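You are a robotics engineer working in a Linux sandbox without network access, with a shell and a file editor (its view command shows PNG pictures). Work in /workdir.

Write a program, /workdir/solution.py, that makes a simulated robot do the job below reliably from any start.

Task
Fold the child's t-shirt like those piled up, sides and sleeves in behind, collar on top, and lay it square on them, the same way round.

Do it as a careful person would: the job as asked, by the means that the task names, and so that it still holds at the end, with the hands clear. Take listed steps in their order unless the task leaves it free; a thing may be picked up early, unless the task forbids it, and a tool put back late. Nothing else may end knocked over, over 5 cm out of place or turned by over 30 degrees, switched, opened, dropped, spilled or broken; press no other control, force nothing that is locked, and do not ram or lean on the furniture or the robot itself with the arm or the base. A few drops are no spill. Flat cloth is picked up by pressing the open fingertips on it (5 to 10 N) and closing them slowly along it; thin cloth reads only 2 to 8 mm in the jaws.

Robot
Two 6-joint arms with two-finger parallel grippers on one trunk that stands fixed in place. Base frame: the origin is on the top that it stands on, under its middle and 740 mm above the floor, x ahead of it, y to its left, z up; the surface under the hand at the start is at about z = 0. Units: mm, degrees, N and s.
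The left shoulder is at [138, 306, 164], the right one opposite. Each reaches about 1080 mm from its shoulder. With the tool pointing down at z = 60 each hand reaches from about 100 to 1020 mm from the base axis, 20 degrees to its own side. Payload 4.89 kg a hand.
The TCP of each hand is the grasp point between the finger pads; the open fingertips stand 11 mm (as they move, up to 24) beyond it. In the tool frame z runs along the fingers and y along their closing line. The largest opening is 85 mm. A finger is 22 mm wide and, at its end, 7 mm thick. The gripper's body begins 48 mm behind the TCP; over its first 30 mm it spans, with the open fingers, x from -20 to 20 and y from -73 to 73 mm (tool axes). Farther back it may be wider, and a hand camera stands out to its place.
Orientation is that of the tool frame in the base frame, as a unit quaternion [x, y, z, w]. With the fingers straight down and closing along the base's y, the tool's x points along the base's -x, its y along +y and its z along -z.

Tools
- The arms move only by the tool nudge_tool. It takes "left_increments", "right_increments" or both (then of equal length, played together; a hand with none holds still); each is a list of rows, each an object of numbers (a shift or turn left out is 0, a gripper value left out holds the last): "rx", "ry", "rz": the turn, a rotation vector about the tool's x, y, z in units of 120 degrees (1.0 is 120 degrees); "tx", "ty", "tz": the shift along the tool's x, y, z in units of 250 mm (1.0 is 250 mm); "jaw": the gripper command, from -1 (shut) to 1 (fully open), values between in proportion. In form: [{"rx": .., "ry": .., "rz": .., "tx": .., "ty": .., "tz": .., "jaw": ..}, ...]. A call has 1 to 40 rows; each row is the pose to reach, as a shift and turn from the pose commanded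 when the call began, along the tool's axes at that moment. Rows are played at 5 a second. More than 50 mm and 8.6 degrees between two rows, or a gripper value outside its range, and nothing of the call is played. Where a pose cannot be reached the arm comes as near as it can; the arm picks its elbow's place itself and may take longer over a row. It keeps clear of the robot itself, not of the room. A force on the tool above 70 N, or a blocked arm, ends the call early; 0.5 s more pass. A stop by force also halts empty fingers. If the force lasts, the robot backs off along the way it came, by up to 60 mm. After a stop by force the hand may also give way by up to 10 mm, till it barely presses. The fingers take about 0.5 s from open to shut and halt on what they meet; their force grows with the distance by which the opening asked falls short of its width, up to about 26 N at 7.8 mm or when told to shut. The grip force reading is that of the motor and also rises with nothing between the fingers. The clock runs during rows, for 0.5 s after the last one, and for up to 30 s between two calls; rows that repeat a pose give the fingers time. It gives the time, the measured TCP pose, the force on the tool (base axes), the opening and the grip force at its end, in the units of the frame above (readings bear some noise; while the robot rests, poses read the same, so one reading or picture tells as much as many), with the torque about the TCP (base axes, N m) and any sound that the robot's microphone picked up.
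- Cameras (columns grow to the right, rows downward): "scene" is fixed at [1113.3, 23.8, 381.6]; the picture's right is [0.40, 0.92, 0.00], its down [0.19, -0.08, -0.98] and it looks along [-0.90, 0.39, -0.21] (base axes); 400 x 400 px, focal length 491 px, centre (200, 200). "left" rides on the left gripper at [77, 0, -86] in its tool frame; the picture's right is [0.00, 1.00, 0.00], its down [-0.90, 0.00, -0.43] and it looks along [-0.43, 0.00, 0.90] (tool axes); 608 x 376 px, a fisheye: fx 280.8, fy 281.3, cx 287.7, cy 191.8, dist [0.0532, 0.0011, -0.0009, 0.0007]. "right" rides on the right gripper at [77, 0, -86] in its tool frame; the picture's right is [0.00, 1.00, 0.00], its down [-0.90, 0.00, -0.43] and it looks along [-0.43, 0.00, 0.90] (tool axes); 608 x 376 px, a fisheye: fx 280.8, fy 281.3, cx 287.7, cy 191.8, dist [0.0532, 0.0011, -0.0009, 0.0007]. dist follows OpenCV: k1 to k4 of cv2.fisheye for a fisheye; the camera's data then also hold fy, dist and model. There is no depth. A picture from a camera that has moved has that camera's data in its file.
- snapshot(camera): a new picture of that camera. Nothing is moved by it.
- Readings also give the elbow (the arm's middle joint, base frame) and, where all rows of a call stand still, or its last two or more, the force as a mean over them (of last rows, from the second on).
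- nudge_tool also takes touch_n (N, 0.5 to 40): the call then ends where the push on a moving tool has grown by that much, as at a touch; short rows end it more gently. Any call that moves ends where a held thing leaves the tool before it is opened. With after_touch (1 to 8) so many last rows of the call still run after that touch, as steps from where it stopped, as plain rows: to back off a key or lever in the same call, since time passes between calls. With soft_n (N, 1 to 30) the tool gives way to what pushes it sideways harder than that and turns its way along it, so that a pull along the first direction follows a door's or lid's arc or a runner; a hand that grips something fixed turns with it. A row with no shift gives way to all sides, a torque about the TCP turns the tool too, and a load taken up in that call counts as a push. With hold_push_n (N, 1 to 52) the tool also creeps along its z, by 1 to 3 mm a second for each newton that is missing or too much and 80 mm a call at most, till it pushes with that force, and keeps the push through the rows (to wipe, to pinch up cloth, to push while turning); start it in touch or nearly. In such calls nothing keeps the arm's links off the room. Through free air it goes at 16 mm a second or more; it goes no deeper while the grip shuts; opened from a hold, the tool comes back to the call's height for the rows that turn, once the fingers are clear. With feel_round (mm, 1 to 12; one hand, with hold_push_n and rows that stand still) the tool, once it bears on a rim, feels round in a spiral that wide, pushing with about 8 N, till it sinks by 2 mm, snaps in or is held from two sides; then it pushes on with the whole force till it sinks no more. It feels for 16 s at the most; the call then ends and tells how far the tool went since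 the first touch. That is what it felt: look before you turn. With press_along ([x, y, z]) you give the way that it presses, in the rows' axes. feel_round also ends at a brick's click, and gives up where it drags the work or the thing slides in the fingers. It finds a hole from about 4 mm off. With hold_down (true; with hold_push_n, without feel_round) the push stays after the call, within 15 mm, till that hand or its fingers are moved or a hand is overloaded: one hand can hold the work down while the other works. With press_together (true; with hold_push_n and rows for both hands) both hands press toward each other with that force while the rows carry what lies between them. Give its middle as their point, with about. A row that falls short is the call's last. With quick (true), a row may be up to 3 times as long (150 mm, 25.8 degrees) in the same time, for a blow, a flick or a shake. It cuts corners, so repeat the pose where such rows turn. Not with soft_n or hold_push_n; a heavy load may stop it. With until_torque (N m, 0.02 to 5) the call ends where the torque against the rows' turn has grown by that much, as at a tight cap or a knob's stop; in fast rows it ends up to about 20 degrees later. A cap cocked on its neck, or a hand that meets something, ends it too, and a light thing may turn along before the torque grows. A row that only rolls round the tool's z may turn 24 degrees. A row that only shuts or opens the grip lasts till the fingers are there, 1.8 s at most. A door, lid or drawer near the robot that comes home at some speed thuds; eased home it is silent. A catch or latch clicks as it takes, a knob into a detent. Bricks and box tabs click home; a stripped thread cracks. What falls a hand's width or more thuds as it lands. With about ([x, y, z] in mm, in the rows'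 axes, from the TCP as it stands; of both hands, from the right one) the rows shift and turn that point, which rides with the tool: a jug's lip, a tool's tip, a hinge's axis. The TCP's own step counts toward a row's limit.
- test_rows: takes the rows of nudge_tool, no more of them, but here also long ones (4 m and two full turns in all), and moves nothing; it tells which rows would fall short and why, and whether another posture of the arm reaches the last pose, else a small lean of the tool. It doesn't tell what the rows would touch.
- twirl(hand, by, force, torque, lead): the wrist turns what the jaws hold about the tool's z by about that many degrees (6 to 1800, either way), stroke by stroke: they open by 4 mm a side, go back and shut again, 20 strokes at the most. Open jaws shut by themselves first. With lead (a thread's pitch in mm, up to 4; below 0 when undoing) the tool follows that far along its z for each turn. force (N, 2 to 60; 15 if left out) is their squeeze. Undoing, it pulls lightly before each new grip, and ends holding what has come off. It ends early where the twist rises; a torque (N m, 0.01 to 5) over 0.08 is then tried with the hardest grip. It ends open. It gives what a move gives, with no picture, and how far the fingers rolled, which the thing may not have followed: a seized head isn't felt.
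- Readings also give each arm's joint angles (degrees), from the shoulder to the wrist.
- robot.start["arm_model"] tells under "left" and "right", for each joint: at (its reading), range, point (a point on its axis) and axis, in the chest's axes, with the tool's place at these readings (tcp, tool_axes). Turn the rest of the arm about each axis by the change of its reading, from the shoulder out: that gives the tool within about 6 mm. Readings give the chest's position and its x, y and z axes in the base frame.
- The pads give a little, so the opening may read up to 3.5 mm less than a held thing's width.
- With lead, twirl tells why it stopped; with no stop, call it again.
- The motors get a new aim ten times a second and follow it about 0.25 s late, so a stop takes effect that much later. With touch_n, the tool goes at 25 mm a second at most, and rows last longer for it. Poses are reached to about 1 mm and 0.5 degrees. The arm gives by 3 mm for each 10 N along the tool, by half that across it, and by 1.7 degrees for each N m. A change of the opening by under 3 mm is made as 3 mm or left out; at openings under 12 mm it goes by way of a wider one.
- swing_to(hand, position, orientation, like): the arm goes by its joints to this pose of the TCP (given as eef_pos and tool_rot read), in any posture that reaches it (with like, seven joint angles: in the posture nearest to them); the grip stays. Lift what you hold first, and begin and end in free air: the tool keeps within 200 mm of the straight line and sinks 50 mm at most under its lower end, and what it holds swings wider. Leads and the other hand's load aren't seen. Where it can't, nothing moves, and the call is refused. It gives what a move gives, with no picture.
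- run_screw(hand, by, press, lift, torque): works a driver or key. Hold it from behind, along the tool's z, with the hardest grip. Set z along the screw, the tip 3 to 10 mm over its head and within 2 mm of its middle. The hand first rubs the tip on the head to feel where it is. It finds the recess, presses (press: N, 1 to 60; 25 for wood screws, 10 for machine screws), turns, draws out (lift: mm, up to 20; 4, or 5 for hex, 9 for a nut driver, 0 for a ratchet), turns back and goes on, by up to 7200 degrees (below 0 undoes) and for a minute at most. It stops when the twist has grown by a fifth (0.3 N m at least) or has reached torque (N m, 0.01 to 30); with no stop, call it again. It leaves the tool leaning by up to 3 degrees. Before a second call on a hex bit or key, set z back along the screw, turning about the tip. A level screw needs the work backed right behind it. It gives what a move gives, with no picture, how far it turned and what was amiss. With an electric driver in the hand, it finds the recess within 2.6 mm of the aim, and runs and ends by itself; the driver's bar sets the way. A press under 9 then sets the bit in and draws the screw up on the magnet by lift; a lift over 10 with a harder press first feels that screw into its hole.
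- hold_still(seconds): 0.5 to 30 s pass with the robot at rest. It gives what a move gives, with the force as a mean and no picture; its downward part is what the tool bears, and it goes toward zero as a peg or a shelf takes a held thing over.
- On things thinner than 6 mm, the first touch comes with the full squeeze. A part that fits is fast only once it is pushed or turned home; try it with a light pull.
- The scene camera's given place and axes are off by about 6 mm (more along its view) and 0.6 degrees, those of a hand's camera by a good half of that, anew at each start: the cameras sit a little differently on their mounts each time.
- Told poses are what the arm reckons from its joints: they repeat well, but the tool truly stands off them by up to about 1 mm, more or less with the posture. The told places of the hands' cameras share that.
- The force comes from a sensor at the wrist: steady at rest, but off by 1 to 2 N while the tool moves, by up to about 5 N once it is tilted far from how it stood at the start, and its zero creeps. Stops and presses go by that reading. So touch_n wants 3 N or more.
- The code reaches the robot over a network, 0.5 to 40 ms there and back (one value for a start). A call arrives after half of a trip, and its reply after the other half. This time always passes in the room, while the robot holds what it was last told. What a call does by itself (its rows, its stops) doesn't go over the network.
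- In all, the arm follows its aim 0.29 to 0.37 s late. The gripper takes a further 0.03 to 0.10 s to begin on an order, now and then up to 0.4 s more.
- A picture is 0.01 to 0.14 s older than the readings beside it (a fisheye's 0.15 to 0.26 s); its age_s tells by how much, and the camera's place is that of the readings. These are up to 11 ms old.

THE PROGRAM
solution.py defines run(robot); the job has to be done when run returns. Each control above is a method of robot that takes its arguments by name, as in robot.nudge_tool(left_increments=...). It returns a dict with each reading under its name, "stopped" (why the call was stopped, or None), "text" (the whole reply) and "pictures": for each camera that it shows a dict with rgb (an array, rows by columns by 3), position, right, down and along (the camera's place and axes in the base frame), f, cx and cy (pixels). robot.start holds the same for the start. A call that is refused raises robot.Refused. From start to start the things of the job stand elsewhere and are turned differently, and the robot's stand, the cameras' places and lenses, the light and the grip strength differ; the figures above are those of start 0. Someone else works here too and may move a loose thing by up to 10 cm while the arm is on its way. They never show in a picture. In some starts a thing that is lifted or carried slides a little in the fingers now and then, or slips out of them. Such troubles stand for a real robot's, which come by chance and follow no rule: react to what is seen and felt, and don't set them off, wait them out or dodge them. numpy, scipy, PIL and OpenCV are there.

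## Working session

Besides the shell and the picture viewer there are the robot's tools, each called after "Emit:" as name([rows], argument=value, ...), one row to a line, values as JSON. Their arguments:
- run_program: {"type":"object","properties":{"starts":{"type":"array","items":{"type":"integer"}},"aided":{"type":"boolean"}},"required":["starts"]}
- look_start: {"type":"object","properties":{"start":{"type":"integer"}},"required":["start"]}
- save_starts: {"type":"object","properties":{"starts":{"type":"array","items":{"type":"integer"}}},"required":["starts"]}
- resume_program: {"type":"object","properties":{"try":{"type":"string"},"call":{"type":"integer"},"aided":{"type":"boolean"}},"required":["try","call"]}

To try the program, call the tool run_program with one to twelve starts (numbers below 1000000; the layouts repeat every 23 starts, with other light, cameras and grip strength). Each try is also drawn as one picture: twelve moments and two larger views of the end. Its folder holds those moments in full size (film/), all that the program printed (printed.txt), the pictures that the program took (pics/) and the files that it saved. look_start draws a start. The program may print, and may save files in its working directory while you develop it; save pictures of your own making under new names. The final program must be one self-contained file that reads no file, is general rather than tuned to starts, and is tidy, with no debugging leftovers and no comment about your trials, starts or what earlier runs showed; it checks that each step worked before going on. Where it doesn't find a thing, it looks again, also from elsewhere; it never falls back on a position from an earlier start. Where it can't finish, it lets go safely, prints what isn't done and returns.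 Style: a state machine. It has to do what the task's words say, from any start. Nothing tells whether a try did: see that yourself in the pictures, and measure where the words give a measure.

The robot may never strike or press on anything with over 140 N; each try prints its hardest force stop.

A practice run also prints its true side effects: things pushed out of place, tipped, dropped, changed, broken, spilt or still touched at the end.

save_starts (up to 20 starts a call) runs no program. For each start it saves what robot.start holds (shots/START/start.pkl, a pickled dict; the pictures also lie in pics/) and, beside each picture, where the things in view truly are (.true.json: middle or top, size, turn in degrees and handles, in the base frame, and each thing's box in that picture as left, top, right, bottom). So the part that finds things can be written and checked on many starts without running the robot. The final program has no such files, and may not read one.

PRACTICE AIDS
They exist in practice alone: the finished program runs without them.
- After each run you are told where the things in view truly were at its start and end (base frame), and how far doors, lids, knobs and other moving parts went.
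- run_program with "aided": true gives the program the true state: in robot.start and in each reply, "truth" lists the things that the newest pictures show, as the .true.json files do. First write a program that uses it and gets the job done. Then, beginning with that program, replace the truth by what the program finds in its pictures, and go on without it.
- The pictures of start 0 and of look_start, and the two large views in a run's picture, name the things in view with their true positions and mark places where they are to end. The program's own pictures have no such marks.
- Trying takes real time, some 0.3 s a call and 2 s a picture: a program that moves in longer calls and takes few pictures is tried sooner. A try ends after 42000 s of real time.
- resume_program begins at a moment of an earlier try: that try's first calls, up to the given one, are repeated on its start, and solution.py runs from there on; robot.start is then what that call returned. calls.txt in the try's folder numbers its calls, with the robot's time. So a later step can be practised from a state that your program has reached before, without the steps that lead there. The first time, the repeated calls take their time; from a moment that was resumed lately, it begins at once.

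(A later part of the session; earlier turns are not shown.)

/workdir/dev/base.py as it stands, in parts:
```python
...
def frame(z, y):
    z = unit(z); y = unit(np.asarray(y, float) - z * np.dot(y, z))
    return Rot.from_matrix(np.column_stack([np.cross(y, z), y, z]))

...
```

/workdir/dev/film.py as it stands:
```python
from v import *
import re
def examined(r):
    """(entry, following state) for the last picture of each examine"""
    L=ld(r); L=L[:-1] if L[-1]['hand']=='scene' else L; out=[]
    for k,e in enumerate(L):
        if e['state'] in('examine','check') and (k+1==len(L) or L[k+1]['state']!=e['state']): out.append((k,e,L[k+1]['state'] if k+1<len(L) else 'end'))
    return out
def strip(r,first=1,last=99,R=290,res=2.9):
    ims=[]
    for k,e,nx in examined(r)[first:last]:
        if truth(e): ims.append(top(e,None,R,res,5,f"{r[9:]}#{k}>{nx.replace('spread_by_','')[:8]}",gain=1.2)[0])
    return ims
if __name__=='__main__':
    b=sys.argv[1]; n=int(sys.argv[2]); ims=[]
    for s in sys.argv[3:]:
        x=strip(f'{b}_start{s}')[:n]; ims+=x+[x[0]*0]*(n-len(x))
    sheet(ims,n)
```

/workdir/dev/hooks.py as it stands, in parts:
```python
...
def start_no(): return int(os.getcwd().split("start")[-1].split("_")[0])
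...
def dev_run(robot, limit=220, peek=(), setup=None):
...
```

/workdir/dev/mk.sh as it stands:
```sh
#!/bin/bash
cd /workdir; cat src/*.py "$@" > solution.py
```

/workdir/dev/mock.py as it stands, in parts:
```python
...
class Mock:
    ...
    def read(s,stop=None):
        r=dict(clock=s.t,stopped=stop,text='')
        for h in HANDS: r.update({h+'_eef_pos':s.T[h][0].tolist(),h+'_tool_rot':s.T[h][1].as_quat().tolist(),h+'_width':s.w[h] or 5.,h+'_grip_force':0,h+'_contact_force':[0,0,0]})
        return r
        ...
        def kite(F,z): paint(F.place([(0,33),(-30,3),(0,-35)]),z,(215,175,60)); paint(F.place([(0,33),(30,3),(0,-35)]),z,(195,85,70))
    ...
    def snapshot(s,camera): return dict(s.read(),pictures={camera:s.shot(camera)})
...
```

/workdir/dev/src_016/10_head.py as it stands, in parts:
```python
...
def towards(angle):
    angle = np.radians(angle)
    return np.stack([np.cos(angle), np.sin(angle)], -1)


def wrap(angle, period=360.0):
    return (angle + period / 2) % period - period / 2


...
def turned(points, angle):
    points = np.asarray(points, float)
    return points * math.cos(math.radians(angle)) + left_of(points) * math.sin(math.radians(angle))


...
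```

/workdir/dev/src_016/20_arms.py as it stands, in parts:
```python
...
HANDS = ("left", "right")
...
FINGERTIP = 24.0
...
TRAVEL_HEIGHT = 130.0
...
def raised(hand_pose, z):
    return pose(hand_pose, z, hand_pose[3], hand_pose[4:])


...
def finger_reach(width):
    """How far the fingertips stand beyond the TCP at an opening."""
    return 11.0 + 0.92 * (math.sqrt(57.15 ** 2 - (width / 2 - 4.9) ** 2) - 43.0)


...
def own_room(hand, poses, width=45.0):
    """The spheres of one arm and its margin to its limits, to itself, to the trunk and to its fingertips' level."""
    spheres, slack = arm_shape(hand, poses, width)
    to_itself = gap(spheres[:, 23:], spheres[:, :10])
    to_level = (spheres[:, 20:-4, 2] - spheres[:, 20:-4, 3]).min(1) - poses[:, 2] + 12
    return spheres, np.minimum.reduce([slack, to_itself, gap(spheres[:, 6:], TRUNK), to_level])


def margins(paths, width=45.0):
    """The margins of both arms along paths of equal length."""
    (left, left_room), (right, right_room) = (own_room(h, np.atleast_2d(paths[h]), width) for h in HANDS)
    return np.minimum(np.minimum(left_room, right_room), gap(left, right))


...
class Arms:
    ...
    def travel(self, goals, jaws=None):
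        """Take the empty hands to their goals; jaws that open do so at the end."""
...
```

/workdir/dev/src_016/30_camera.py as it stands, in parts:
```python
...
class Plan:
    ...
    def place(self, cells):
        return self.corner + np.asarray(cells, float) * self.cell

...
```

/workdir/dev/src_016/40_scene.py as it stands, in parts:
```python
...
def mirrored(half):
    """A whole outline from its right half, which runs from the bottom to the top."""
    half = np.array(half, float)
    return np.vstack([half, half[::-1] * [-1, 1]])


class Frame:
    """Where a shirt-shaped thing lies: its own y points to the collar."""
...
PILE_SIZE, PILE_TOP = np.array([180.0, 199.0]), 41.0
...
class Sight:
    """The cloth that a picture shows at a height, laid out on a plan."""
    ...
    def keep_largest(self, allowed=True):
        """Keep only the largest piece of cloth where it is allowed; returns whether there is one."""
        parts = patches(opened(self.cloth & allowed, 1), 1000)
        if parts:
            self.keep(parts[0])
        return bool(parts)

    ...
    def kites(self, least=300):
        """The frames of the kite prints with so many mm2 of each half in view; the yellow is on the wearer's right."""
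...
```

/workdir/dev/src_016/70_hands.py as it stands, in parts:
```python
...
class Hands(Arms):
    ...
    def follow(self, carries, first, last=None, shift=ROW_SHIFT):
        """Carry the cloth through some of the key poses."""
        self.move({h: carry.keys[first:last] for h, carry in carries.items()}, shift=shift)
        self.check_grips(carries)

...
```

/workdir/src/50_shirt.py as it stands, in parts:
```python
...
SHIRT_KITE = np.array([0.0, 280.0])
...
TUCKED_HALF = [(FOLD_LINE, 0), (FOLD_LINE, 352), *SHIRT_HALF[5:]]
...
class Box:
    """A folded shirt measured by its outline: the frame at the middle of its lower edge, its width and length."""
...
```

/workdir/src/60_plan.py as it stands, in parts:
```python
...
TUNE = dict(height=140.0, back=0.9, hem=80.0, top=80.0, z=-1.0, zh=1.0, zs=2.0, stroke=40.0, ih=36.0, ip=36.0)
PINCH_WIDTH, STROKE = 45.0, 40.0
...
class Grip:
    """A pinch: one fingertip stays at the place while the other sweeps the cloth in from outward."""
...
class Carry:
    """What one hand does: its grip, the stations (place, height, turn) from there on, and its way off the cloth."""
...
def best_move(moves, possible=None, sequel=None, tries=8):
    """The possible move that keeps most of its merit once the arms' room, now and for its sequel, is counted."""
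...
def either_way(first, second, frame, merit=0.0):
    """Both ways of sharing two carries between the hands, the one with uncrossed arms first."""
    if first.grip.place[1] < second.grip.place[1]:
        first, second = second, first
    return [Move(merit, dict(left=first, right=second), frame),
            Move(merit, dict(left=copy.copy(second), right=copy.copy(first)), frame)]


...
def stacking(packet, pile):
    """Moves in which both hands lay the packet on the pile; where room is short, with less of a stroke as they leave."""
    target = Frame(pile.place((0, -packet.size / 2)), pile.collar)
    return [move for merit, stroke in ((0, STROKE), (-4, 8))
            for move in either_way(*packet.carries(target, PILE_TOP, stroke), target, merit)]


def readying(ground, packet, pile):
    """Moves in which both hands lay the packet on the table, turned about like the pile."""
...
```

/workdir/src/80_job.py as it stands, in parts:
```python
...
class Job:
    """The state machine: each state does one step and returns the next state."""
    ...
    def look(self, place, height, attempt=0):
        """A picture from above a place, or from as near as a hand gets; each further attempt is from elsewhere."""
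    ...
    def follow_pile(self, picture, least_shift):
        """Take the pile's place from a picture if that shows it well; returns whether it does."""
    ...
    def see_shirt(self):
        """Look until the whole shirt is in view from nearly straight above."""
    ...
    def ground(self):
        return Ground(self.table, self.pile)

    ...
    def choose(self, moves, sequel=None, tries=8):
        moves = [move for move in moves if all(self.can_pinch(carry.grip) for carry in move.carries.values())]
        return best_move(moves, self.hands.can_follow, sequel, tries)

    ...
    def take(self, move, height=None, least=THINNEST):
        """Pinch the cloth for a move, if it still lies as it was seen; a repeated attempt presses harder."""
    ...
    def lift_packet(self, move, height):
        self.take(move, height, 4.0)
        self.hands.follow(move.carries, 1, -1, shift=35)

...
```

View /workdir/view/a.png

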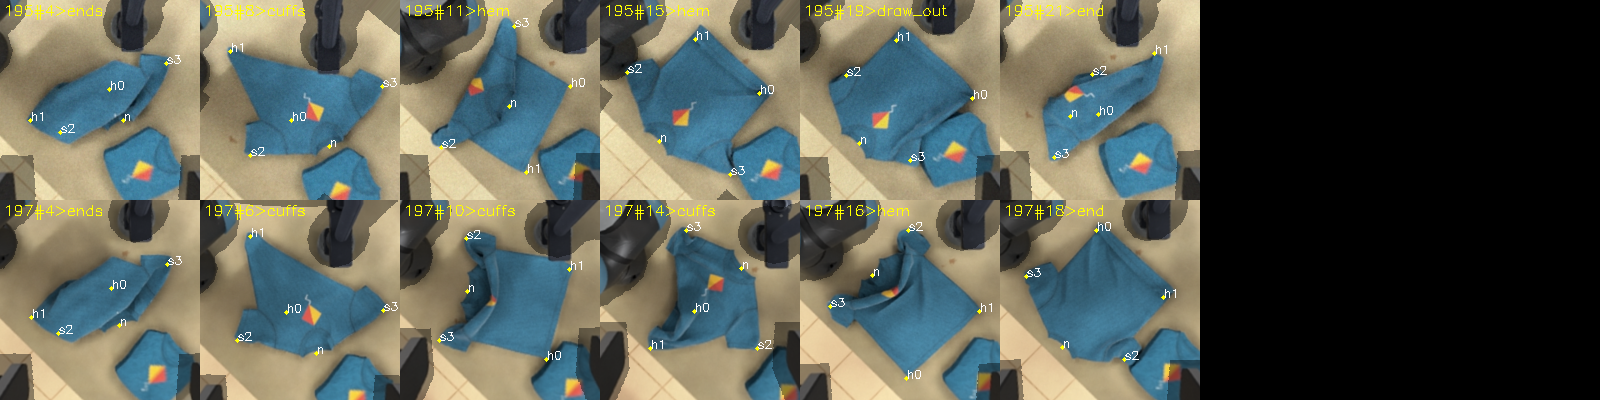

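```bash
cd /workdir; for s in 195 197; do echo; grep -E "^(==|move|SETB|pile|Sheet)" runs/017_start$s/dev.txt | grep -v examine | cut -c1-250; done
```

```text
== survey
pile (array([377.,  48.]), 116) [(46, np.float64(466.0)), (-44, np.float64(478.0))] [188.08491281 193.03927218]
== draw_out
move -14  [100. 100.] -60 {'right': ([151.0, 142.0], [130.0, 0.0, -0.0], [100.0, 100.0, 10.0, 30.0, 5.0, 0.0], 40.0)}
== spread_by_ends
move -59  [ 80. -40.] -15 {'left': ([103.0, 81.0], [34.0, 6.0, 4.0], [135.0, 166.0, 8.0, -5.0, 4.0, -7.0], 40.0), 'right': ([255.0, -259.0], [9.0, 7.0, 1.0], [25.0, -246.0, 8.0, -31.0, -11.0, 27.0], 40.0)}
Sheet {'frame': ([-56.0, -168.0], 27.0), 'kite': [-10.0, -14.0], 'lack': 156.0, 'excess': [21.0, 15.0], 'loose': [], 'stray': 21.0} True
== spread_by_cuffs
move -134 flip [ 140. -280.] 60 {'left': ([103.0, 126.0], [12.0, 10.0, 2.0], [14.0, -208.0, 8.0, 49.0, 22.0, 14.0], 10), 'right': ([269.0, -208.0], [42.0, 0.0, 0.0], [266.0, -352.0, 8.0, 77.0, 14.0, -25.0], 10)}
Sheet {'frame': ([9.0, -486.0], 57.3), 'kite': [1.0, -6.0], 'lack': 256.0, 'excess': [156.0, 168.0], 'loose': [], 'stray': 168.0} True
== spread_by_cuffs
SETBACK the arms have no room for the move
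== recover
Sheet {'frame': ([2.0, -489.0], 56.5), 'kite': [0.0, -3.0], 'lack': 258.0, 'excess': [159.0, 168.0], 'loose': [], 'stray': 168.0} True
== spread_by_hem
move -100 flip [100. -60.] -45 {'left': ([162.0, -30.0], [17.0, 0.0, 0.0], [190.0, 30.0, 8.0, -91.0, 0.0, 0.0], 40.0), 'right': ([365.0, -130.0], [107.0, 0.0, 0.0], [10.0, -150.0, 8.0, -1.0, -1.0, 5.0], 40.0)}
Sheet {'frame': ([55.0, -28.0], -43.7), 'kite': [2.0, -8.0], 'lack': 36.0, 'excess': [12.0, 15.0], 'loose': [], 'stray': 15.0} True
== spread_by_hem
move -95  [140. -20.] -45 {'left': ([181.0, 5.0], [2.0, 0.0, 0.0], [230.0, 70.0, 8.0, 1.0, 0.0, 0.0], 40.0), 'right': ([24.0, -158.0], [92.0, -0.0, 3.0], [50.0, -110.0, 8.0, 91.0, 1.0, -4.0], 40.0)}
Sheet {'frame': ([113.0, 22.0], -48.1), 'kite': [-14.0, -10.0], 'lack': 30.0, 'excess': [41.0, 3.0], 'loose': [], 'stray': 41.0} True
== spread_by_cuffs
SETBACK the arms have no room for the move
== recover
Sheet {'frame': ([111.0, 21.0], -46.5), 'kite': [-11.0, -12.0], 'lack': 29.0, 'excess': [7.0, 6.0], 'loose': [], 'stray': 7.0} True
== spread_by_corner
== spread_by_cuffs
SETBACK the arms have no room for the move
SETBACK the arms have no room for the move
== recover
Sheet {'frame': ([103.0, 17.0], -43.8), 'kite': [-4.0, -9.0], 'lack': 27.0, 'excess': [12.0, 10.0], 'loose': [], 'stray': 12.0} False
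== draw_out
move -14  [100. 100.] -60 {'right': ([69.0, -100.0], [96.0, 0.0, -2.0], [100.0, 100.0, 10.0, 30.0, 5.0, 0.0], 40.0)}
Sheet {'frame': ([232.0, 134.0], -77.8), 'kite': [95.0, -11.0], 'lack': 175.0, 'excess': [16.0, 14.0], 'loose': [], 'stray': 16.0} False

== survey
pile (array([417.,  55.]), 137) [(45, np.float64(470.0)), (135, np.float64(310.0)), (-45, np.float64(474.0))] [203.71937432 172.78209695]
== draw_out
move 2  [120.  80.] -60 {'right': ([189.0, 107.0], [135.0, 0.0, 0.0], [120.0, 80.0, 10.0, 30.0, 1.0, 1.0], 40.0)}
== spread_by_ends
move -31  [100. -40.] -30 {'left': ([125.0, 72.0], [36.0, 3.0, 2.0], [204.0, 140.0, 8.0, -18.0, 0.0, 0.0], 40.0), 'right': ([270.0, -261.0], [1.0, 6.0, 0.0], [-4.0, -220.0, 8.0, -52.0, -6.0, 26.0], 40.0)}
Sheet {'frame': ([-63.0, -128.0], 11.6), 'kite': [-9.0, -13.0], 'lack': 149.0, 'excess': [16.0, 11.0], 'loose': [], 'stray': 16.0} True
== spread_by_cuffs
move -99  [ 160. -260.] 75 {'left': ([169.0, 110.0], [-4.0, 0.0, 0.0], [300.0, -298.0, 8.0, -121.0, 6.0, 6.0], 10), 'right': ([243.0, -250.0], [29.0, 6.0, 3.0], [20.0, -222.0, 8.0, -85.0, 13.0, 11.0], 10)}
== spread_by_hem
SETBACK the arms have no room for the move
== recover
== spread_by_corner
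== spread_by_cuffs
move -97  [ 160. -280.] 75 {'left': ([103.0, 29.0], [19.0, 14.0, 5.0], [300.0, -318.0, 8.0, -118.0, 9.0, 7.0], 10), 'right': ([291.0, -267.0], [87.0, 0.0, 2.0], [20.0, -242.0, 8.0, -58.0, 12.0, 24.0], 10)}
Sheet {'frame': ([257.0, -387.0], 118.5), 'kite': [-0.0, -0.0], 'lack': 167.0, 'excess': [16.0, 11.0], 'loose': [], 'stray': 16.0} True
== spread_by_cuffs
move -73  [ 120. -260.] 45 {'left': ([281.0, -49.0], [-45.0, 0.0, 0.0], [17.0, -157.0, 8.0, 56.0, 19.0, 12.0], 10), 'right': ([3.0, -238.0], [-91.0, 0.0, 15.0], [223.0, -363.0, 8.0, 12.0, 24.0, -2.0], 10)}
== spread_by_hem
move -84 flip [120. -40.] -45 {'left': ([226.0, 10.0], [-2.0, 0.0, 0.0], [210.0, 50.0, 8.0, -90.0, 0.0, 0.0], 40.0), 'right': ([380.0, -155.0], [88.0, 0.0, 0.0], [30.0, -130.0, 8.0, -6.0, 16.0, -3.0], 40.0)}
```

```bash
cd /workdir; cat dev/mock.py; cat dev/prof.py; python - <<'E'
for n in range(207,260): print(n,n%23,end=' | ')
E
grep -h "^pile" runs/01[467]_start*/dev.txt | head -0; for r in runs/01[467]_start*; do n=${r##*start}; echo $((n%23)) $(grep -m1 "^pile" $r/dev.txt | cut -c1-40) $(grep -A1 "== spread_by_hem" $r/dev.txt | grep move | tail -1 | cut -c1-36); done | sort -n
```

```text
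import sys,glob,os,json,pickle,time
sys.path.insert(0,'/workdir/dev')
from v import *
class Mock:
    class Refused(Exception): pass
    def __init__(s,n):
        d=pickle.load(open(f'/workdir/shots/{n}/start.pkl','rb')); e=shot(n,'left')
        s.T={h:(np.array(d[h+'_eef_pos'],float),Rotation.from_quat(d[h+'_tool_rot'])) for h in HANDS}; s.w=dict.fromkeys(HANDS,85.); s.t=0; s.minroom=99
        p=[t for t in e['truth'] if t['name'].startswith('folded')]
        s.pile=Frame(p[0]['centre'][:2],p[0]['yaw']+90) if p else Frame((696,309),126)
        P=[pic(shot(n,h)) for h in HANDS]; s.table=find_table(P,np.array([(60,420),(60,-420),s.pile.origin]))
        if n in (11,13): s.table=[(towards(45),468),(towards(-45),476)]
        if n==2: s.table=[(towards(45),860),(towards(-45),476)]
        c=np.array(tee(e['truth'])['centre'][:2]); k=np.array(tee(e['truth'])['own_corners'][3][:2]); F=Frame(c,heading(k-c))
        s.poly=F.place([(0,115),(70,45),(100,-20),(60,-90),(-40,-100),(-100,-30),(-70,45)]); s.kite=None
        s.cam=d['pictures']['left']; s.start=s.read(); s.start['pictures']={h:s.shot(h) for h in HANDS}
    def read(s,stop=None):
        r=dict(clock=s.t,stopped=stop,text='')
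        for h in HANDS: r.update({h+'_eef_pos':s.T[h][0].tolist(),h+'_tool_rot':s.T[h][1].as_quat().tolist(),h+'_width':s.w[h] or 5.,h+'_grip_force':0,h+'_contact_force':[0,0,0]})
        return r
    def nudge_tool(s,**k):
        n=0; paths={}
        for h in HANDS:
            rows=k.get(h+'_increments')
            if not rows: continue
            assert len(rows)<=40; n=len(rows); p0,r0=s.T[h]; paths[h]=[]
            for row in rows:
                p=p0+r0.apply([250*row.get(a,0) for a in('tx','ty','tz')]); r=r0*Rotation.from_rotvec([120*row.get(a,0) for a in('rx','ry','rz')],degrees=True)
                if length(p-s.T[h][0])>50 or np.degrees((r*s.T[h][1].inv()).magnitude())>8.6: raise s.Refused('step %s %s'%(length(p-s.T[h][0]),np.degrees((r*s.T[h][1].inv()).magnitude())))
                s.T[h]=p,r
                if 'jaw' in row: assert -1<=row['jaw']<=1; s.w[h]=(row['jaw']+1)*42.5
        s.t+=n*.2+.5; return s.read()
    def shot(s,h):
        p,r=s.T[h]; pos=p+r.apply([77,0,-86]); A=r.apply([[0,1,0],[-.9025,0,-.4307],[-.4307,0,.9025]]); c=s.cam
        v,u=np.mgrid[:376,:608]; xy=np.stack([(u-c['cx'])/c['f'],(v-c['cy'])/c['fy']],-1); td=length(xy)+1e-9; th=td.copy()
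        for _ in range(5): th=td/np.polyval([*c['dist'][::-1],1],th**2)
        ray=np.concatenate([xy/td[...,None]*np.sin(th)[...,None],np.cos(th)[...,None]],-1)@A
        def hit(z): return pos[:2]+ray[...,:2]*((z-pos[2])/np.minimum(ray[...,2],-1e-3))[...,None]
        im=np.where((table_margin(s.table,hit(0))>0)[...,None],[150,135,105],[210,190,160]).astype(float); pl=Plan((400,0),900,1.5)
        def paint(P,z,col): im[pl.sample(pl.fill(P),hit(z))>.5]=col
        def kite(F,z): paint(F.place([(0,33),(-30,3),(0,-35)]),z,(215,175,60)); paint(F.place([(0,33),(30,3),(0,-35)]),z,(195,85,70))
        z=getattr(s,'z',4)
        if z<50:
            paint(s.poly,z,(50,110,150))
            if s.kite: kite(s.kite,z)
        paint(s.pile.place(PILE_OUTLINE),36,(50,110,150)); kite(Frame(s.pile.place(PILE_KITE),s.pile.collar),36)
        if getattr(s,'top',0): paint(s.poly,55,(50,110,150)); kite(s.kite,55)
        return dict(c,rgb=im.astype(np.uint8),position=pos,right=A[0],down=A[1],along=A[2])
    def test_rows(s,**k):
        assert all(len(v)<=40 for v in k.values()); return dict(text='')
    def snapshot(s,camera): return dict(s.read(),pictures={camera:s.shot(camera)})
def trial(n,facedown=False,verbose=False):
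    TUNE.update(eval(os.environ.get('TUNE','{}')))
    import functools
    R=Mock(n); J=Job(R); log=[]; cur=[None]; lay0=J.lay; play0=J.hands.play
    def play(rows,*a,**k):
        full={h:rows[h] if h in rows else np.repeat(J.hands.aim[h][None],len(next(iter(rows.values()))),0) for h in HANDS}
        m=margins(full).min()
        if m<5: log.append('ROOM%.0f'%m+':'+sys._getframe(2).f_code.co_name+'/'+sys._getframe(3).f_code.co_name)
        return play0(rows,*a,**k)
    J.hands.play=play; side=[]; up=[not facedown]
    def flipped(move):
        l,r=move.carries['left'],move.carries['right']
        return bool((left_of(l.grip.place-r.grip.place)@(J.sight.points().mean(0)-l.grip.place)>0)!=(left_of(l.keys[-1,:2]-r.keys[-1,:2])@towards(move.frame.collar)>0))
    def lay(move,*a):
        lay0(move,*a); F=move.frame; st=cur[0]; log.append('(%d,%d,%d m%d l%d)'%(*F.origin,F.collar,move.merit,max(length(c.keys[:,4:]).max() for c in move.carries.values()))); R.kite=None; print(st,log[-1],file=sys.stderr) if verbose else 0
        R.z=4; R.top=0
        if st in('draw_out','turn_about','lift_off','recover'): R.poly=F.place([(-5,-12),(30,25),(40,90),(75,170),(80,300),(60,402),(-20,365),(-65,300),(-70,180),(-30,90),(-40,20)]); J.held=F.origin
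        elif st=='spread_by_ends':
            c=min(move.carries.values(),key=lambda c:length(c.grip.place-J.held)); sg=-np.sign(F.own(c.keys[-1,:2])[0])*1.0
            R.poly=F.place(np.array([(-222,-10),(-120,20),(0,5),(215,-12),(100,110),(90,170),(150,205),(105,262),(0,235),(-115,190),(-150,110),(-215,60)])*[sg,1]); up[0]=(sg>0)!=facedown
            if up[0]: R.kite=Frame(F.place((sg*-40,125)),F.collar+sg*45)
        elif st in('spread_by_corner','spread_by_cuffs'):
            R.poly=F.place(mirrored([(1,-10),(215,-15),(200,45),(140,55),(140,245)])); up[0]^=flipped(move)
        elif st=='spread_by_hem' or st.startswith('tuck'):
            if st=='spread_by_hem': side.clear(); J.G=Frame(F.place((0,-27)),F.collar)
            else: side.append(int(np.sign(J.G.own(move.carries['left'].keys[-1,:2])[0])))
            r,l=(np.array(TUCKED_HALF if s in side else SHIRT_HALF,float) for s in(1,-1))
            R.poly=J.G.place(np.vstack([r,l[::-1]*[-1,1]]))
            if st=='spread_by_hem': up[0]^=flipped(move)
            if up[0]: R.kite=Frame(J.G.place(SHIRT_KITE),J.G.collar)
        elif st in('fold_in_half','turn_packet','stack'):
            R.top=st=='stack'; R.z=55 if R.top else 14; G=Frame(F.place((0,-WAIST_LINE)),F.collar); R.poly=G.place(np.maximum(mirrored(TUCKED_HALF),[-999,WAIST_LINE])); R.kite=Frame(G.place(SHIRT_KITE),G.collar)
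    J.lay=lay
    for name in 'survey examine draw_out spread_by_ends spread_by_corner spread_by_cuffs spread_by_hem tuck_side fold_in_half turn_packet stack check recover tuck_again lift_off'.split():
        def wr(f,name):
          @functools.wraps(f)
          def w():
            cur[0]=name; t0=time.time()
            if name!='examine': log.append(name.replace('spread_by_','').replace('_side',''))
            if len(log)>36: return None
            r=f(); dt=time.time()-t0
            if dt>6: log.append('%.0fs'%dt)
            return r
          return w
        if hasattr(J,name): setattr(J,name,wr(getattr(J,name),name))
    J.state=J.survey
    J.run(); print(n,'t=%.0f'%R.t,' '.join(log),flush=True)
if __name__=='__main__':
    for a in sys.argv[1:]: trial(int(a.rstrip('d')),a.endswith('d'))
from v import *
from film import examined
from t16 import upright
def profile(S,F,ys):
    Q=F.own(S.points()); out=[]
    for y in ys:
        r=Q[abs(Q[:,1]-y)<3,0]; out.append('%3d'%(r.max()-r.min()+2) if len(r) else '  -')
    return ' '.join(out)+' max%3d'%(np.ptp(Q[:,0])+2)
if __name__=='__main__':
  ims=[]
  for s in sys.argv[2:]:
    r=f'{sys.argv[1]}_start{s}'; L=ld(r); ex=examined(r); out=[]; pics=[]
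    for k,e,nx in ex:
        prev=[x['state'] for x in L[:k] if x['state']!='examine']; t=truth(e)
        if not t or not prev: continue
        if nx=='fold_in_half':
            S=sight_of(e,z=6); F=Box(S,S.kites()[0]).frame
            out=['strip '+profile(S,F,(15,90,180,260,330))+' h%s'%[int(F.own(c[:2])[0]) for c in t['own_corners']]]; pics=[upright(e,F,6,215,1.7,f'{s}#{k}',190)]
        elif (prev[-1] in('fold_in_half','stack')) and len(out)<3:
            S=sight_of(e,z=18 if e['state']=='examine' else 60); F=Box(S,S.kites()[0]).frame
            if e['state']=='examine' and len(out)>1: continue
            out.append(('half ' if e['state']=='examine' else 'pile ')+profile(S,F,(15,60,110,150))+' h%s'%[int(F.own(c[:2])[0]) for c in t['own_corners']]); pics.append(upright(e,F,S.z,215/1.7,1.,f'{s}#{k}',100))
    print(s,' | '.join(out)); ims+=pics+[np.zeros((9,9,3),np.uint8)]*(3-len(pics))
  sheet(ims,6)
207 0 | 208 1 | 209 2 | 210 3 | 211 4 | 212 5 | 213 6 | 214 7 | 215 8 | 216 9 | 217 10 | 218 11 | 219 12 | 220 13 | 221 14 | 222 15 | 223 16 | 224 17 | 225 18 | 226 19 | 227 20 | 228 21 | 229 22 | 230 0 | 231 1 | 232 2 | 233 3 | 234 4 | 235 5 | 236 6 | 237 7 | 238 8 | 239 9 | 240 10 | 241 11 | 242 12 | 243 13 | 244 14 | 245 15 | 246 16 | 247 17 | 248 18 | 249 19 | 250 20 | 251 21 | 252 22 | 253 0 | 254 1 | 255 2 | 256 3 | 257 4 | 258 5 | 259 6 | 0 pile (array([688., 284.]), 132) [(45, np move 43 [500. -60.] 135 {'left': ([
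0 pile (array([696., 293.]), 131) [(45, np move 40 [520. 120.] -165 {'left': (
0 pile (array([701., 294.]), 132) [(45, np move 43 [500. -60.] 135 {'left': ([4
1 pile (array([657., 300.]), 147) [(45, np move 43 [520. 100.] -165 {'left': ([
1 pile (array([664., 317.]), 147) [(45, np move 43 [500. -60.] 135 {'left': ([
1 pile (array([665., 330.]), 147) [(45, np move 37 [500. -40.] 135 {'left': ([
2 pile (array([673., 335.]), 143) [(45, np move 35 [500. -60.] 135 {'left': ([
2 pile (array([687., 336.]), 142) [(45, np move 43 [500. -60.] 135 {'left': ([
3 pile (array([684., 279.]), 143) [(45, np move 43 [500. -60.] 135 {'left': ([
3 pile (array([691., 286.]), 143) [(45, np move 42 [ 420. -100.] 120 {'left':
4 pile (array([693., 299.]), 128) [(45, np move 39 [500. -60.] 135 {'left': ([
4 pile (array([706., 303.]), 129) [(45, np move 44 [520. 100.] -165 {'left': ([
4 pile (array([713., 302.]), 128) [(45, np move 43 [500. -60.] 135 {'left': ([
5 pile (array([ 327., -503.]), 42) [(44, n move 41 [ 220. -140.] 30 {'left': ([
5 pile (array([ 328., -493.]), 42) [(45, n move 39 [ 520. -140.] 165 {'left':
6 pile (array([ 396., -632.]), 44) [(44, n move 30 [ 500. -200.] 150 {'left': (
6 pile (array([ 398., -633.]), 43) [(44, n move 30 [ 200. -180.] 45 {'left': (
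7 pile (array([686., 308.]), 127) [(45, np move 35 [500. -60.] 135 {'left': ([
8 pile (array([640., 332.]), 138) [(45, np move 42 [520. 120.] -165 {'left': ([
8 pile (array([652., 332.]), 137) [(45, np move 41 [520. 100.] -165 {'left': (
9 pile (array([ 409., -601.]), 46) [(44, n move 30 [ 500. -200.] 150 {'left': (
9 pile (array([ 410., -593.]), 46) [(45, n move 30 [ 240. -220.] 45 {'left': (
10 pile (array([689., 278.]), 145) [(45, np move 39 [500. -60.] 135 {'left': ([
11 pile (array([377., 48.]), 116) [(46, np move -100 flip [100. -60.] -45 {'lef
11 pile (array([384., 44.]), 116) [(45, np
11 pile (array([389., 46.]), 116) [(45, np
13 pile (array([416., 50.]), 137) [(45, np move -103 [180. 160.] -90 {'left': (
13 pile (array([417., 55.]), 137) [(45, np move -84 flip [120. -40.] -45 {'left
13 pile (array([422., 57.]), 136) [(45, np
14 pile (array([654., 306.]), 128) [(45, np move 35 [500. -60.] 135 {'left': ([
16 pile (array([703., 329.]), 139) [(45, np move 39 [500. -60.] 135 {'left': ([
17 pile (array([ 280., -486.]), 37) [(45, n move 42 [ 220. -120.] 30 {'left': ([
17 pile (array([ 283., -483.]), 37) [(44, n move 39 [ 520. -140.] 165 {'left':
18 pile (array([ 289., -481.]), 47) [(45, n move 41 [ 220. -140.] 30 {'left': ([
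18 pile (array([ 293., -474.]), 49) [(44, n move 39 [ 520. -140.] 165 {'left':
22 pile (array([ 301., -497.]), 58) [(45, n move 41 [ 520. -120.] 165 {'left': (
```

```bash
cd /workdir; cat > dev/b4.py <<'E'

class CollarPacket(Packet):
    sideways = False
    def carries(self, target, floor, stroke=STROKE):
        fold, hang, turn = self.fold, self.size - self.bite, float(wrap(target.collar - self.fold.collar))
        middle = (fold.origin + target.place((0, -30))) / 2
        for side in (-1, 1):
            x = side * (self.width / 2 - (28 if self.sideways else 24))
            stations = [(fold.place((x, 0.1 * hang)), hang + 25, 0),
                        (middle + turned((x, 0), fold.collar - 90 + turn / 2), floor + hang + 30, turn / 2),
                        (target.place((x + side, -22)), floor + hang + 15, turn),
                        (target.place((x + side, hang + 3)), floor + 15, turn)]
            if self.sideways:
                yield Carry(Grip(fold.place((x, hang)), towards(fold.collar - 90 * side)), stations, towards(target.collar - 90 * side), min(stroke, 25))
            else:
                yield Carry(Grip(fold.place((x, hang)), towards(fold.collar)), stations, towards(target.collar), stroke)
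    def at(self, fold):
        return type(self)(fold, self.width, self.size, self.bite)
class SidePacket(CollarPacket):
    sideways = True

def experiment(J, script):
    H = J.hands
    def measure():
        if J.stacked:
            J.sight = Sight(J.look(J.pile.origin, 330), J.pile.origin, 260, PILE_TOP + 18); J.sight.keep_largest()
        else:
            J.sight = J.see_shirt()
        J.kite = J.sight.kites()[0]; J.box = Box(J.sight, J.kite)
        if not J.stacked: H.robot.snapshot(camera="scene")
    def pair(frame, xs, y, stations, out, stroke=STROKE):
        return either_way(*[Carry(Grip(frame.place((x, y)), out), [(frame.place((x + np.sign(x), yy)), z, 0) for yy, z in stations], out, stroke) for x in xs], frame)
    def do(moves, z, least=3.0):
        move = J.choose(moves); J.take(move, z, least); H.follow(move.carries, 1, -1, shift=30); H.robot.snapshot(camera="scene"); J.lay(move, -1, 25, 100)
    J.box = Box(J.sight, J.kite); L0 = J.box.length; flap = 0
    for step in script.split():
        STATE[0] = step; dlog("-- " + step); B = J.box; up = towards(B.frame.collar)
        xs = np.array([-1, 1]) * (B.width / 2 - 26)
        if step == "H1": J.fold0()
        elif step == "U":
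            do(pair(B.frame, xs, 102, [(102 + 76, 88), (98, 11)], -up), 0.5); J.where = B.frame.place((0, 240))
        elif step == "S":
            flap = L0 - B.length - 6; yg = B.length - 50; end = flap + 17 - 50; hang = (yg + end) / 2
            do(pair(B.frame, xs, yg, [(20, yg - 23), (end - hang + 8, hang), (end, 17)], up), 0.0); J.halved = True; J.where = B.frame.place((0, end - 50))
        elif step == "D":
            yg = B.length - 50; hang = (yg - 33) / 2
            do(pair(B.frame, xs, yg, [(30, yg - 15), (-33 - hang + 8, hang), (-33, 17)], up), 0.0); J.halved = True; J.where = B.frame.place((0, -90))
        elif step[0] in "Tt":
            packet = {"1": J.packet(), "2": CollarPacket(B.frame, min(B.width, 180), B.length, 50), "3": SidePacket(B.frame, B.width + 6, B.length, 70)}[step[1]]
            if step[1] == "3": own_room.__defaults__ = margins.__defaults__ = (10.0,)
            try:
                if step[0] == "T":
                    any(J.follow_pile(J.look(J.pile.origin, 330, attempt), 0) for attempt in range(3))
                    move = J.choose(stacking(packet, J.pile))
                else:
                    move = J.choose(readying(J.ground(), packet, J.pile), None, 5)
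            finally:
                own_room.__defaults__ = margins.__defaults__ = (45.0,)
            J.lift_packet(move, 2.0); H.robot.snapshot(camera="scene"); J.stacked = step[0] == "T"; J.lay(move, -1, 25, packet.size / 2)
        elif step[0] == "P":
            half, z = int(step[1:]) / 2 + 11, (PILE_TOP + 3 if J.stacked else 3) - (FINGERTIP - finger_reach(40))
            F = Frame(B.frame.place((0.6 * B.kite[0], 0)), B.frame.collar); y = B.length - 64
            carries = [Carry(Grip(F.place((s * 135, y)), up), [(F.place((s * half, y)), z, 0)], towards(F.collar - 90 * s)) for s in (-1, 1)]
            for c in carries: c.keys[0, 2] = z
            move = best_move(either_way(*carries, F), H.can_follow); K = {h: c.keys for h, c in move.carries.items()}
            dlog("pat", {h: k.round().tolist() for h, k in K.items()})
            H.travel({h: raised(k[0], TRAVEL_HEIGHT) for h, k in K.items()}, dict.fromkeys(HANDS, 40))
            H.move({h: [raised(k[0], z + 12)] for h, k in K.items()})
            H.move({h: [k[0], k[1], k[1]] for h, k in K.items()}, shift=12)
            H.robot.snapshot(camera="scene")
            H.move({h: [(k[0] + k[1]) / 2, raised(k[0], z + 60)] for h, k in K.items()}, shift=25)
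        STATE[0] = "after " + step; measure()
    J.missing = None

def run(robot):
    n = start_no()
    script = {207: "H1 P140 T2 P150", 208: "H1 P125 T3 P150", 209: "H1 T1 P140 P125", 210: "H1 T1 P150 P135", 211: "U S T2 P150", 214: "U S T2 P140",
              215: "U S T3 P150", 217: "U S T3 P140", 221: "U S t2 T2", 223: "U S T1 P140", 230: "D T2 P150", 231: "U S t3 T3"}[n]
    TUNE.update(ih=40, ip=28)
    def setup(J):
        J.fold0 = lambda: Job.fold_in_half(J)
        def fold_in_half():
            dlog("== experiment")
            try: experiment(J, script)
            except Setback as e: dlog("SETBACK", e); print("exp:", STATE[0], e)
        J.fold_in_half = fold_in_half
    dev_run(robot, 215, (), setup)
E
cat > dev/m4.py <<'E'
import sys; sys.path.insert(0,'/workdir/dev')
from mock import *
import mock
STATE=['']
def dlog(*a): print(*a)
exec(open('/workdir/dev/b4.py').read())
for script in ["U S T2 P150","U S t3 T3 P125", "D t2 T1"]:
    R=Mock(0); R.snapshot0=R.snapshot; R.snapshot=lambda camera: R.snapshot0('left' if camera=='scene' else camera)
    J=Job(R); J.pile=R.pile; J.table=R.table
    def show(F,lo):
        R.poly=F.place(np.maximum(mirrored(TUCKED_HALF),[-999,lo])); R.kite=Frame(F.place(SHIRT_KITE),F.collar)
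    G=Frame((542,126),-165); show(G,0); J.where=G.place((0,190)); J.sight=J.see_shirt(); J.kite=J.sight.kites()[0]
    lay0=J.lay
    def lay(move,*a):
        lay0(move,*a); print(STATE[0],round(move.merit),{h:c.keys.round().astype(int).tolist() for h,c in move.carries.items()})
        s=STATE[0]
        if s=='U': show(G,80)
        elif s in 'SD': show(Frame(G.place((0,-203 if s=='S' else -363)),G.collar),181)
        else:
            R.top=s[0]=='T'; R.z=55 if R.top else 14; show(Frame(move.frame.place((0,-181)),move.frame.collar),181)
    J.lay=lay
    try: experiment(J,script)
    except Setback as e: print('SETBACK',e)
E
cd dev; OMP_NUM_THREADS=1 python m4.py 2>&1 | cut -c1-420
```

```text
-- U
U 0 {'left': [[429, 154, 0, -75, 0, 0], [356, 136, 88, -75, 0, 0], [433, 156, 11, -75, 0, 0]], 'right': [[458, 46, 0, 105, 0, 0], [385, 26, 88, 105, 0, 0], [463, 46, 11, 105, 0, 0]]}
-- S
S 0 {'left': [[207, 94, 0, -75, 0, 0], [431, 156, 229, -75, 0, 0], [545, 186, 147, -75, 0, 0], [411, 150, 17, -75, 0, 0]], 'right': [[236, -14, 0, 105, 0, 0], [461, 46, 229, 105, 0, 0], [574, 77, 147, 105, 0, 0], [440, 40, 17, 105, 0, 0]]}
-- T2
T2 -3 {'left': [[404, 148, 0, -75, 0, 0], [532, 182, 173, -75, 0, 1], [694, 218, 219, -106, 0, 1], [832, 240, 204, -138, 0, 1], [716, 368, 56, -138, 0, 3]], 'right': [[433, 39, 0, 105, 0, 0], [561, 73, 173, 105, 0, -1], [662, 110, 219, 74, 0, -1], [746, 163, 204, 42, -8, -8], [631, 291, 56, 42, -3, -8]]}
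-- P150
pat {'left': [[781.0, 409.0, 42.0, 43.0, 0.0, 0.0], [745.0, 376.0, 42.0, 43.0, 0.0, 0.0]], 'right': [[582.0, 227.0, 42.0, 43.0, 0.0, 0.0], [619.0, 260.0, 42.0, 43.0, 0.0, 0.0]]}
-- U
U 0 {'left': [[429, 154, 0, -75, 0, 0], [356, 136, 88, -75, 0, 0], [433, 156, 11, -75, 0, 0]], 'right': [[458, 46, 0, 105, 0, 0], [385, 26, 88, 105, 0, 0], [463, 46, 11, 105, 0, 0]]}
-- S
S 0 {'left': [[207, 94, 0, -75, 0, 0], [431, 156, 229, -75, 0, 0], [545, 186, 147, -75, 0, 0], [411, 150, 17, -75, 0, 0]], 'right': [[236, -14, 0, 105, 0, 0], [461, 46, 229, 105, 0, 0], [574, 77, 147, 105, 0, 0], [440, 40, 17, 105, 0, 0]]}
-- t3
t3 32 {'left': [[423, 152, 0, 15, 8, 2], [534, 182, 153, 15, -1, 4], [525, 79, 158, -15, 1, 3], [495, -36, 143, -45, 1, 2], [387, 72, 15, -45, 2, 2]], 'right': [[452, 45, 0, 195, -10, -3], [563, 75, 153, 195, 1, -6], [497, -28, 158, 165, -2, -4], [416, -115, 143, 135, -2, -3], [308, -7, 15, 135, -2, -2]]}
-- T3
T3 -5 {'left': [[386, 73, 0, -45, 0, 0], [471, -10, 157, -45, 4, 4], [659, 106, 203, -46, 1, 1], [833, 238, 188, -48, 0, 1], [728, 355, 56, -48, 0, 2]], 'right': [[307, -7, 0, -45, 0, 0], [391, -91, 157, -45, -5, -5], [577, 28, 203, -46, -2, -2], [748, 161, 188, -48, -7, -7], [643, 278, 56, -48, -2, -5]]}
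-- P125
pat {'left': [[783.0, 408.0, 42.0, 42.0, 0.0, 0.0], [738.0, 366.0, 42.0, 42.0, 2.0, 2.0]], 'right': [[584.0, 226.0, 42.0, 42.0, 0.0, 0.0], [629.0, 267.0, 42.0, 42.0, -3.0, -3.0]]}
-- D
D 0 {'left': [[207, 94, 0, -75, 0, 0], [499, 174, 318, -75, 0, 0], [696, 227, 150, -75, 0, 0], [559, 190, 17, -75, 0, 0]], 'right': [[236, -14, 0, 105, 0, 0], [528, 64, 318, 105, 0, 0], [726, 117, 150, 105, 0, 0], [589, 80, 17, 105, 0, 0]]}
-- t2
t2 38 {'left': [[557, 187, 0, -74, 0, 0], [660, 217, 144, -74, 0, 1], [578, 97, 149, -105, 0, 1], [476, -35, 134, -135, 0, 0], [374, 67, 15, -135, 0, 0]], 'right': [[587, 79, 0, 106, 0, 0], [691, 109, 144, 106, 0, -1], [550, -12, 149, 75, 0, -2], [395, -116, 134, 45, 0, -1], [293, -14, 15, 45, 0, 0]]}
-- T1
T1 -10 {'left': [[428, -4, 0, -134, 4, 4], [320, 102, 193, -134, 7, 7], [481, 266, 239, -136, 3, 6], [654, 419, 224, -138, -5, 3], [790, 268, 56, -138, 0, 3]], 'right': [[365, -68, 0, 46, -4, -4], [257, 38, 193, 46, -3, -4], [416, 204, 239, 44, -2, -7], [586, 358, 224, 42, -6, -21], [722, 207, 56, 42, -4, -8]]}
```

```bash
cd /workdir; dev/mk.sh dev/hooks.py dev/b4.py; python -c "import solution"
```

```text
(no output)
```

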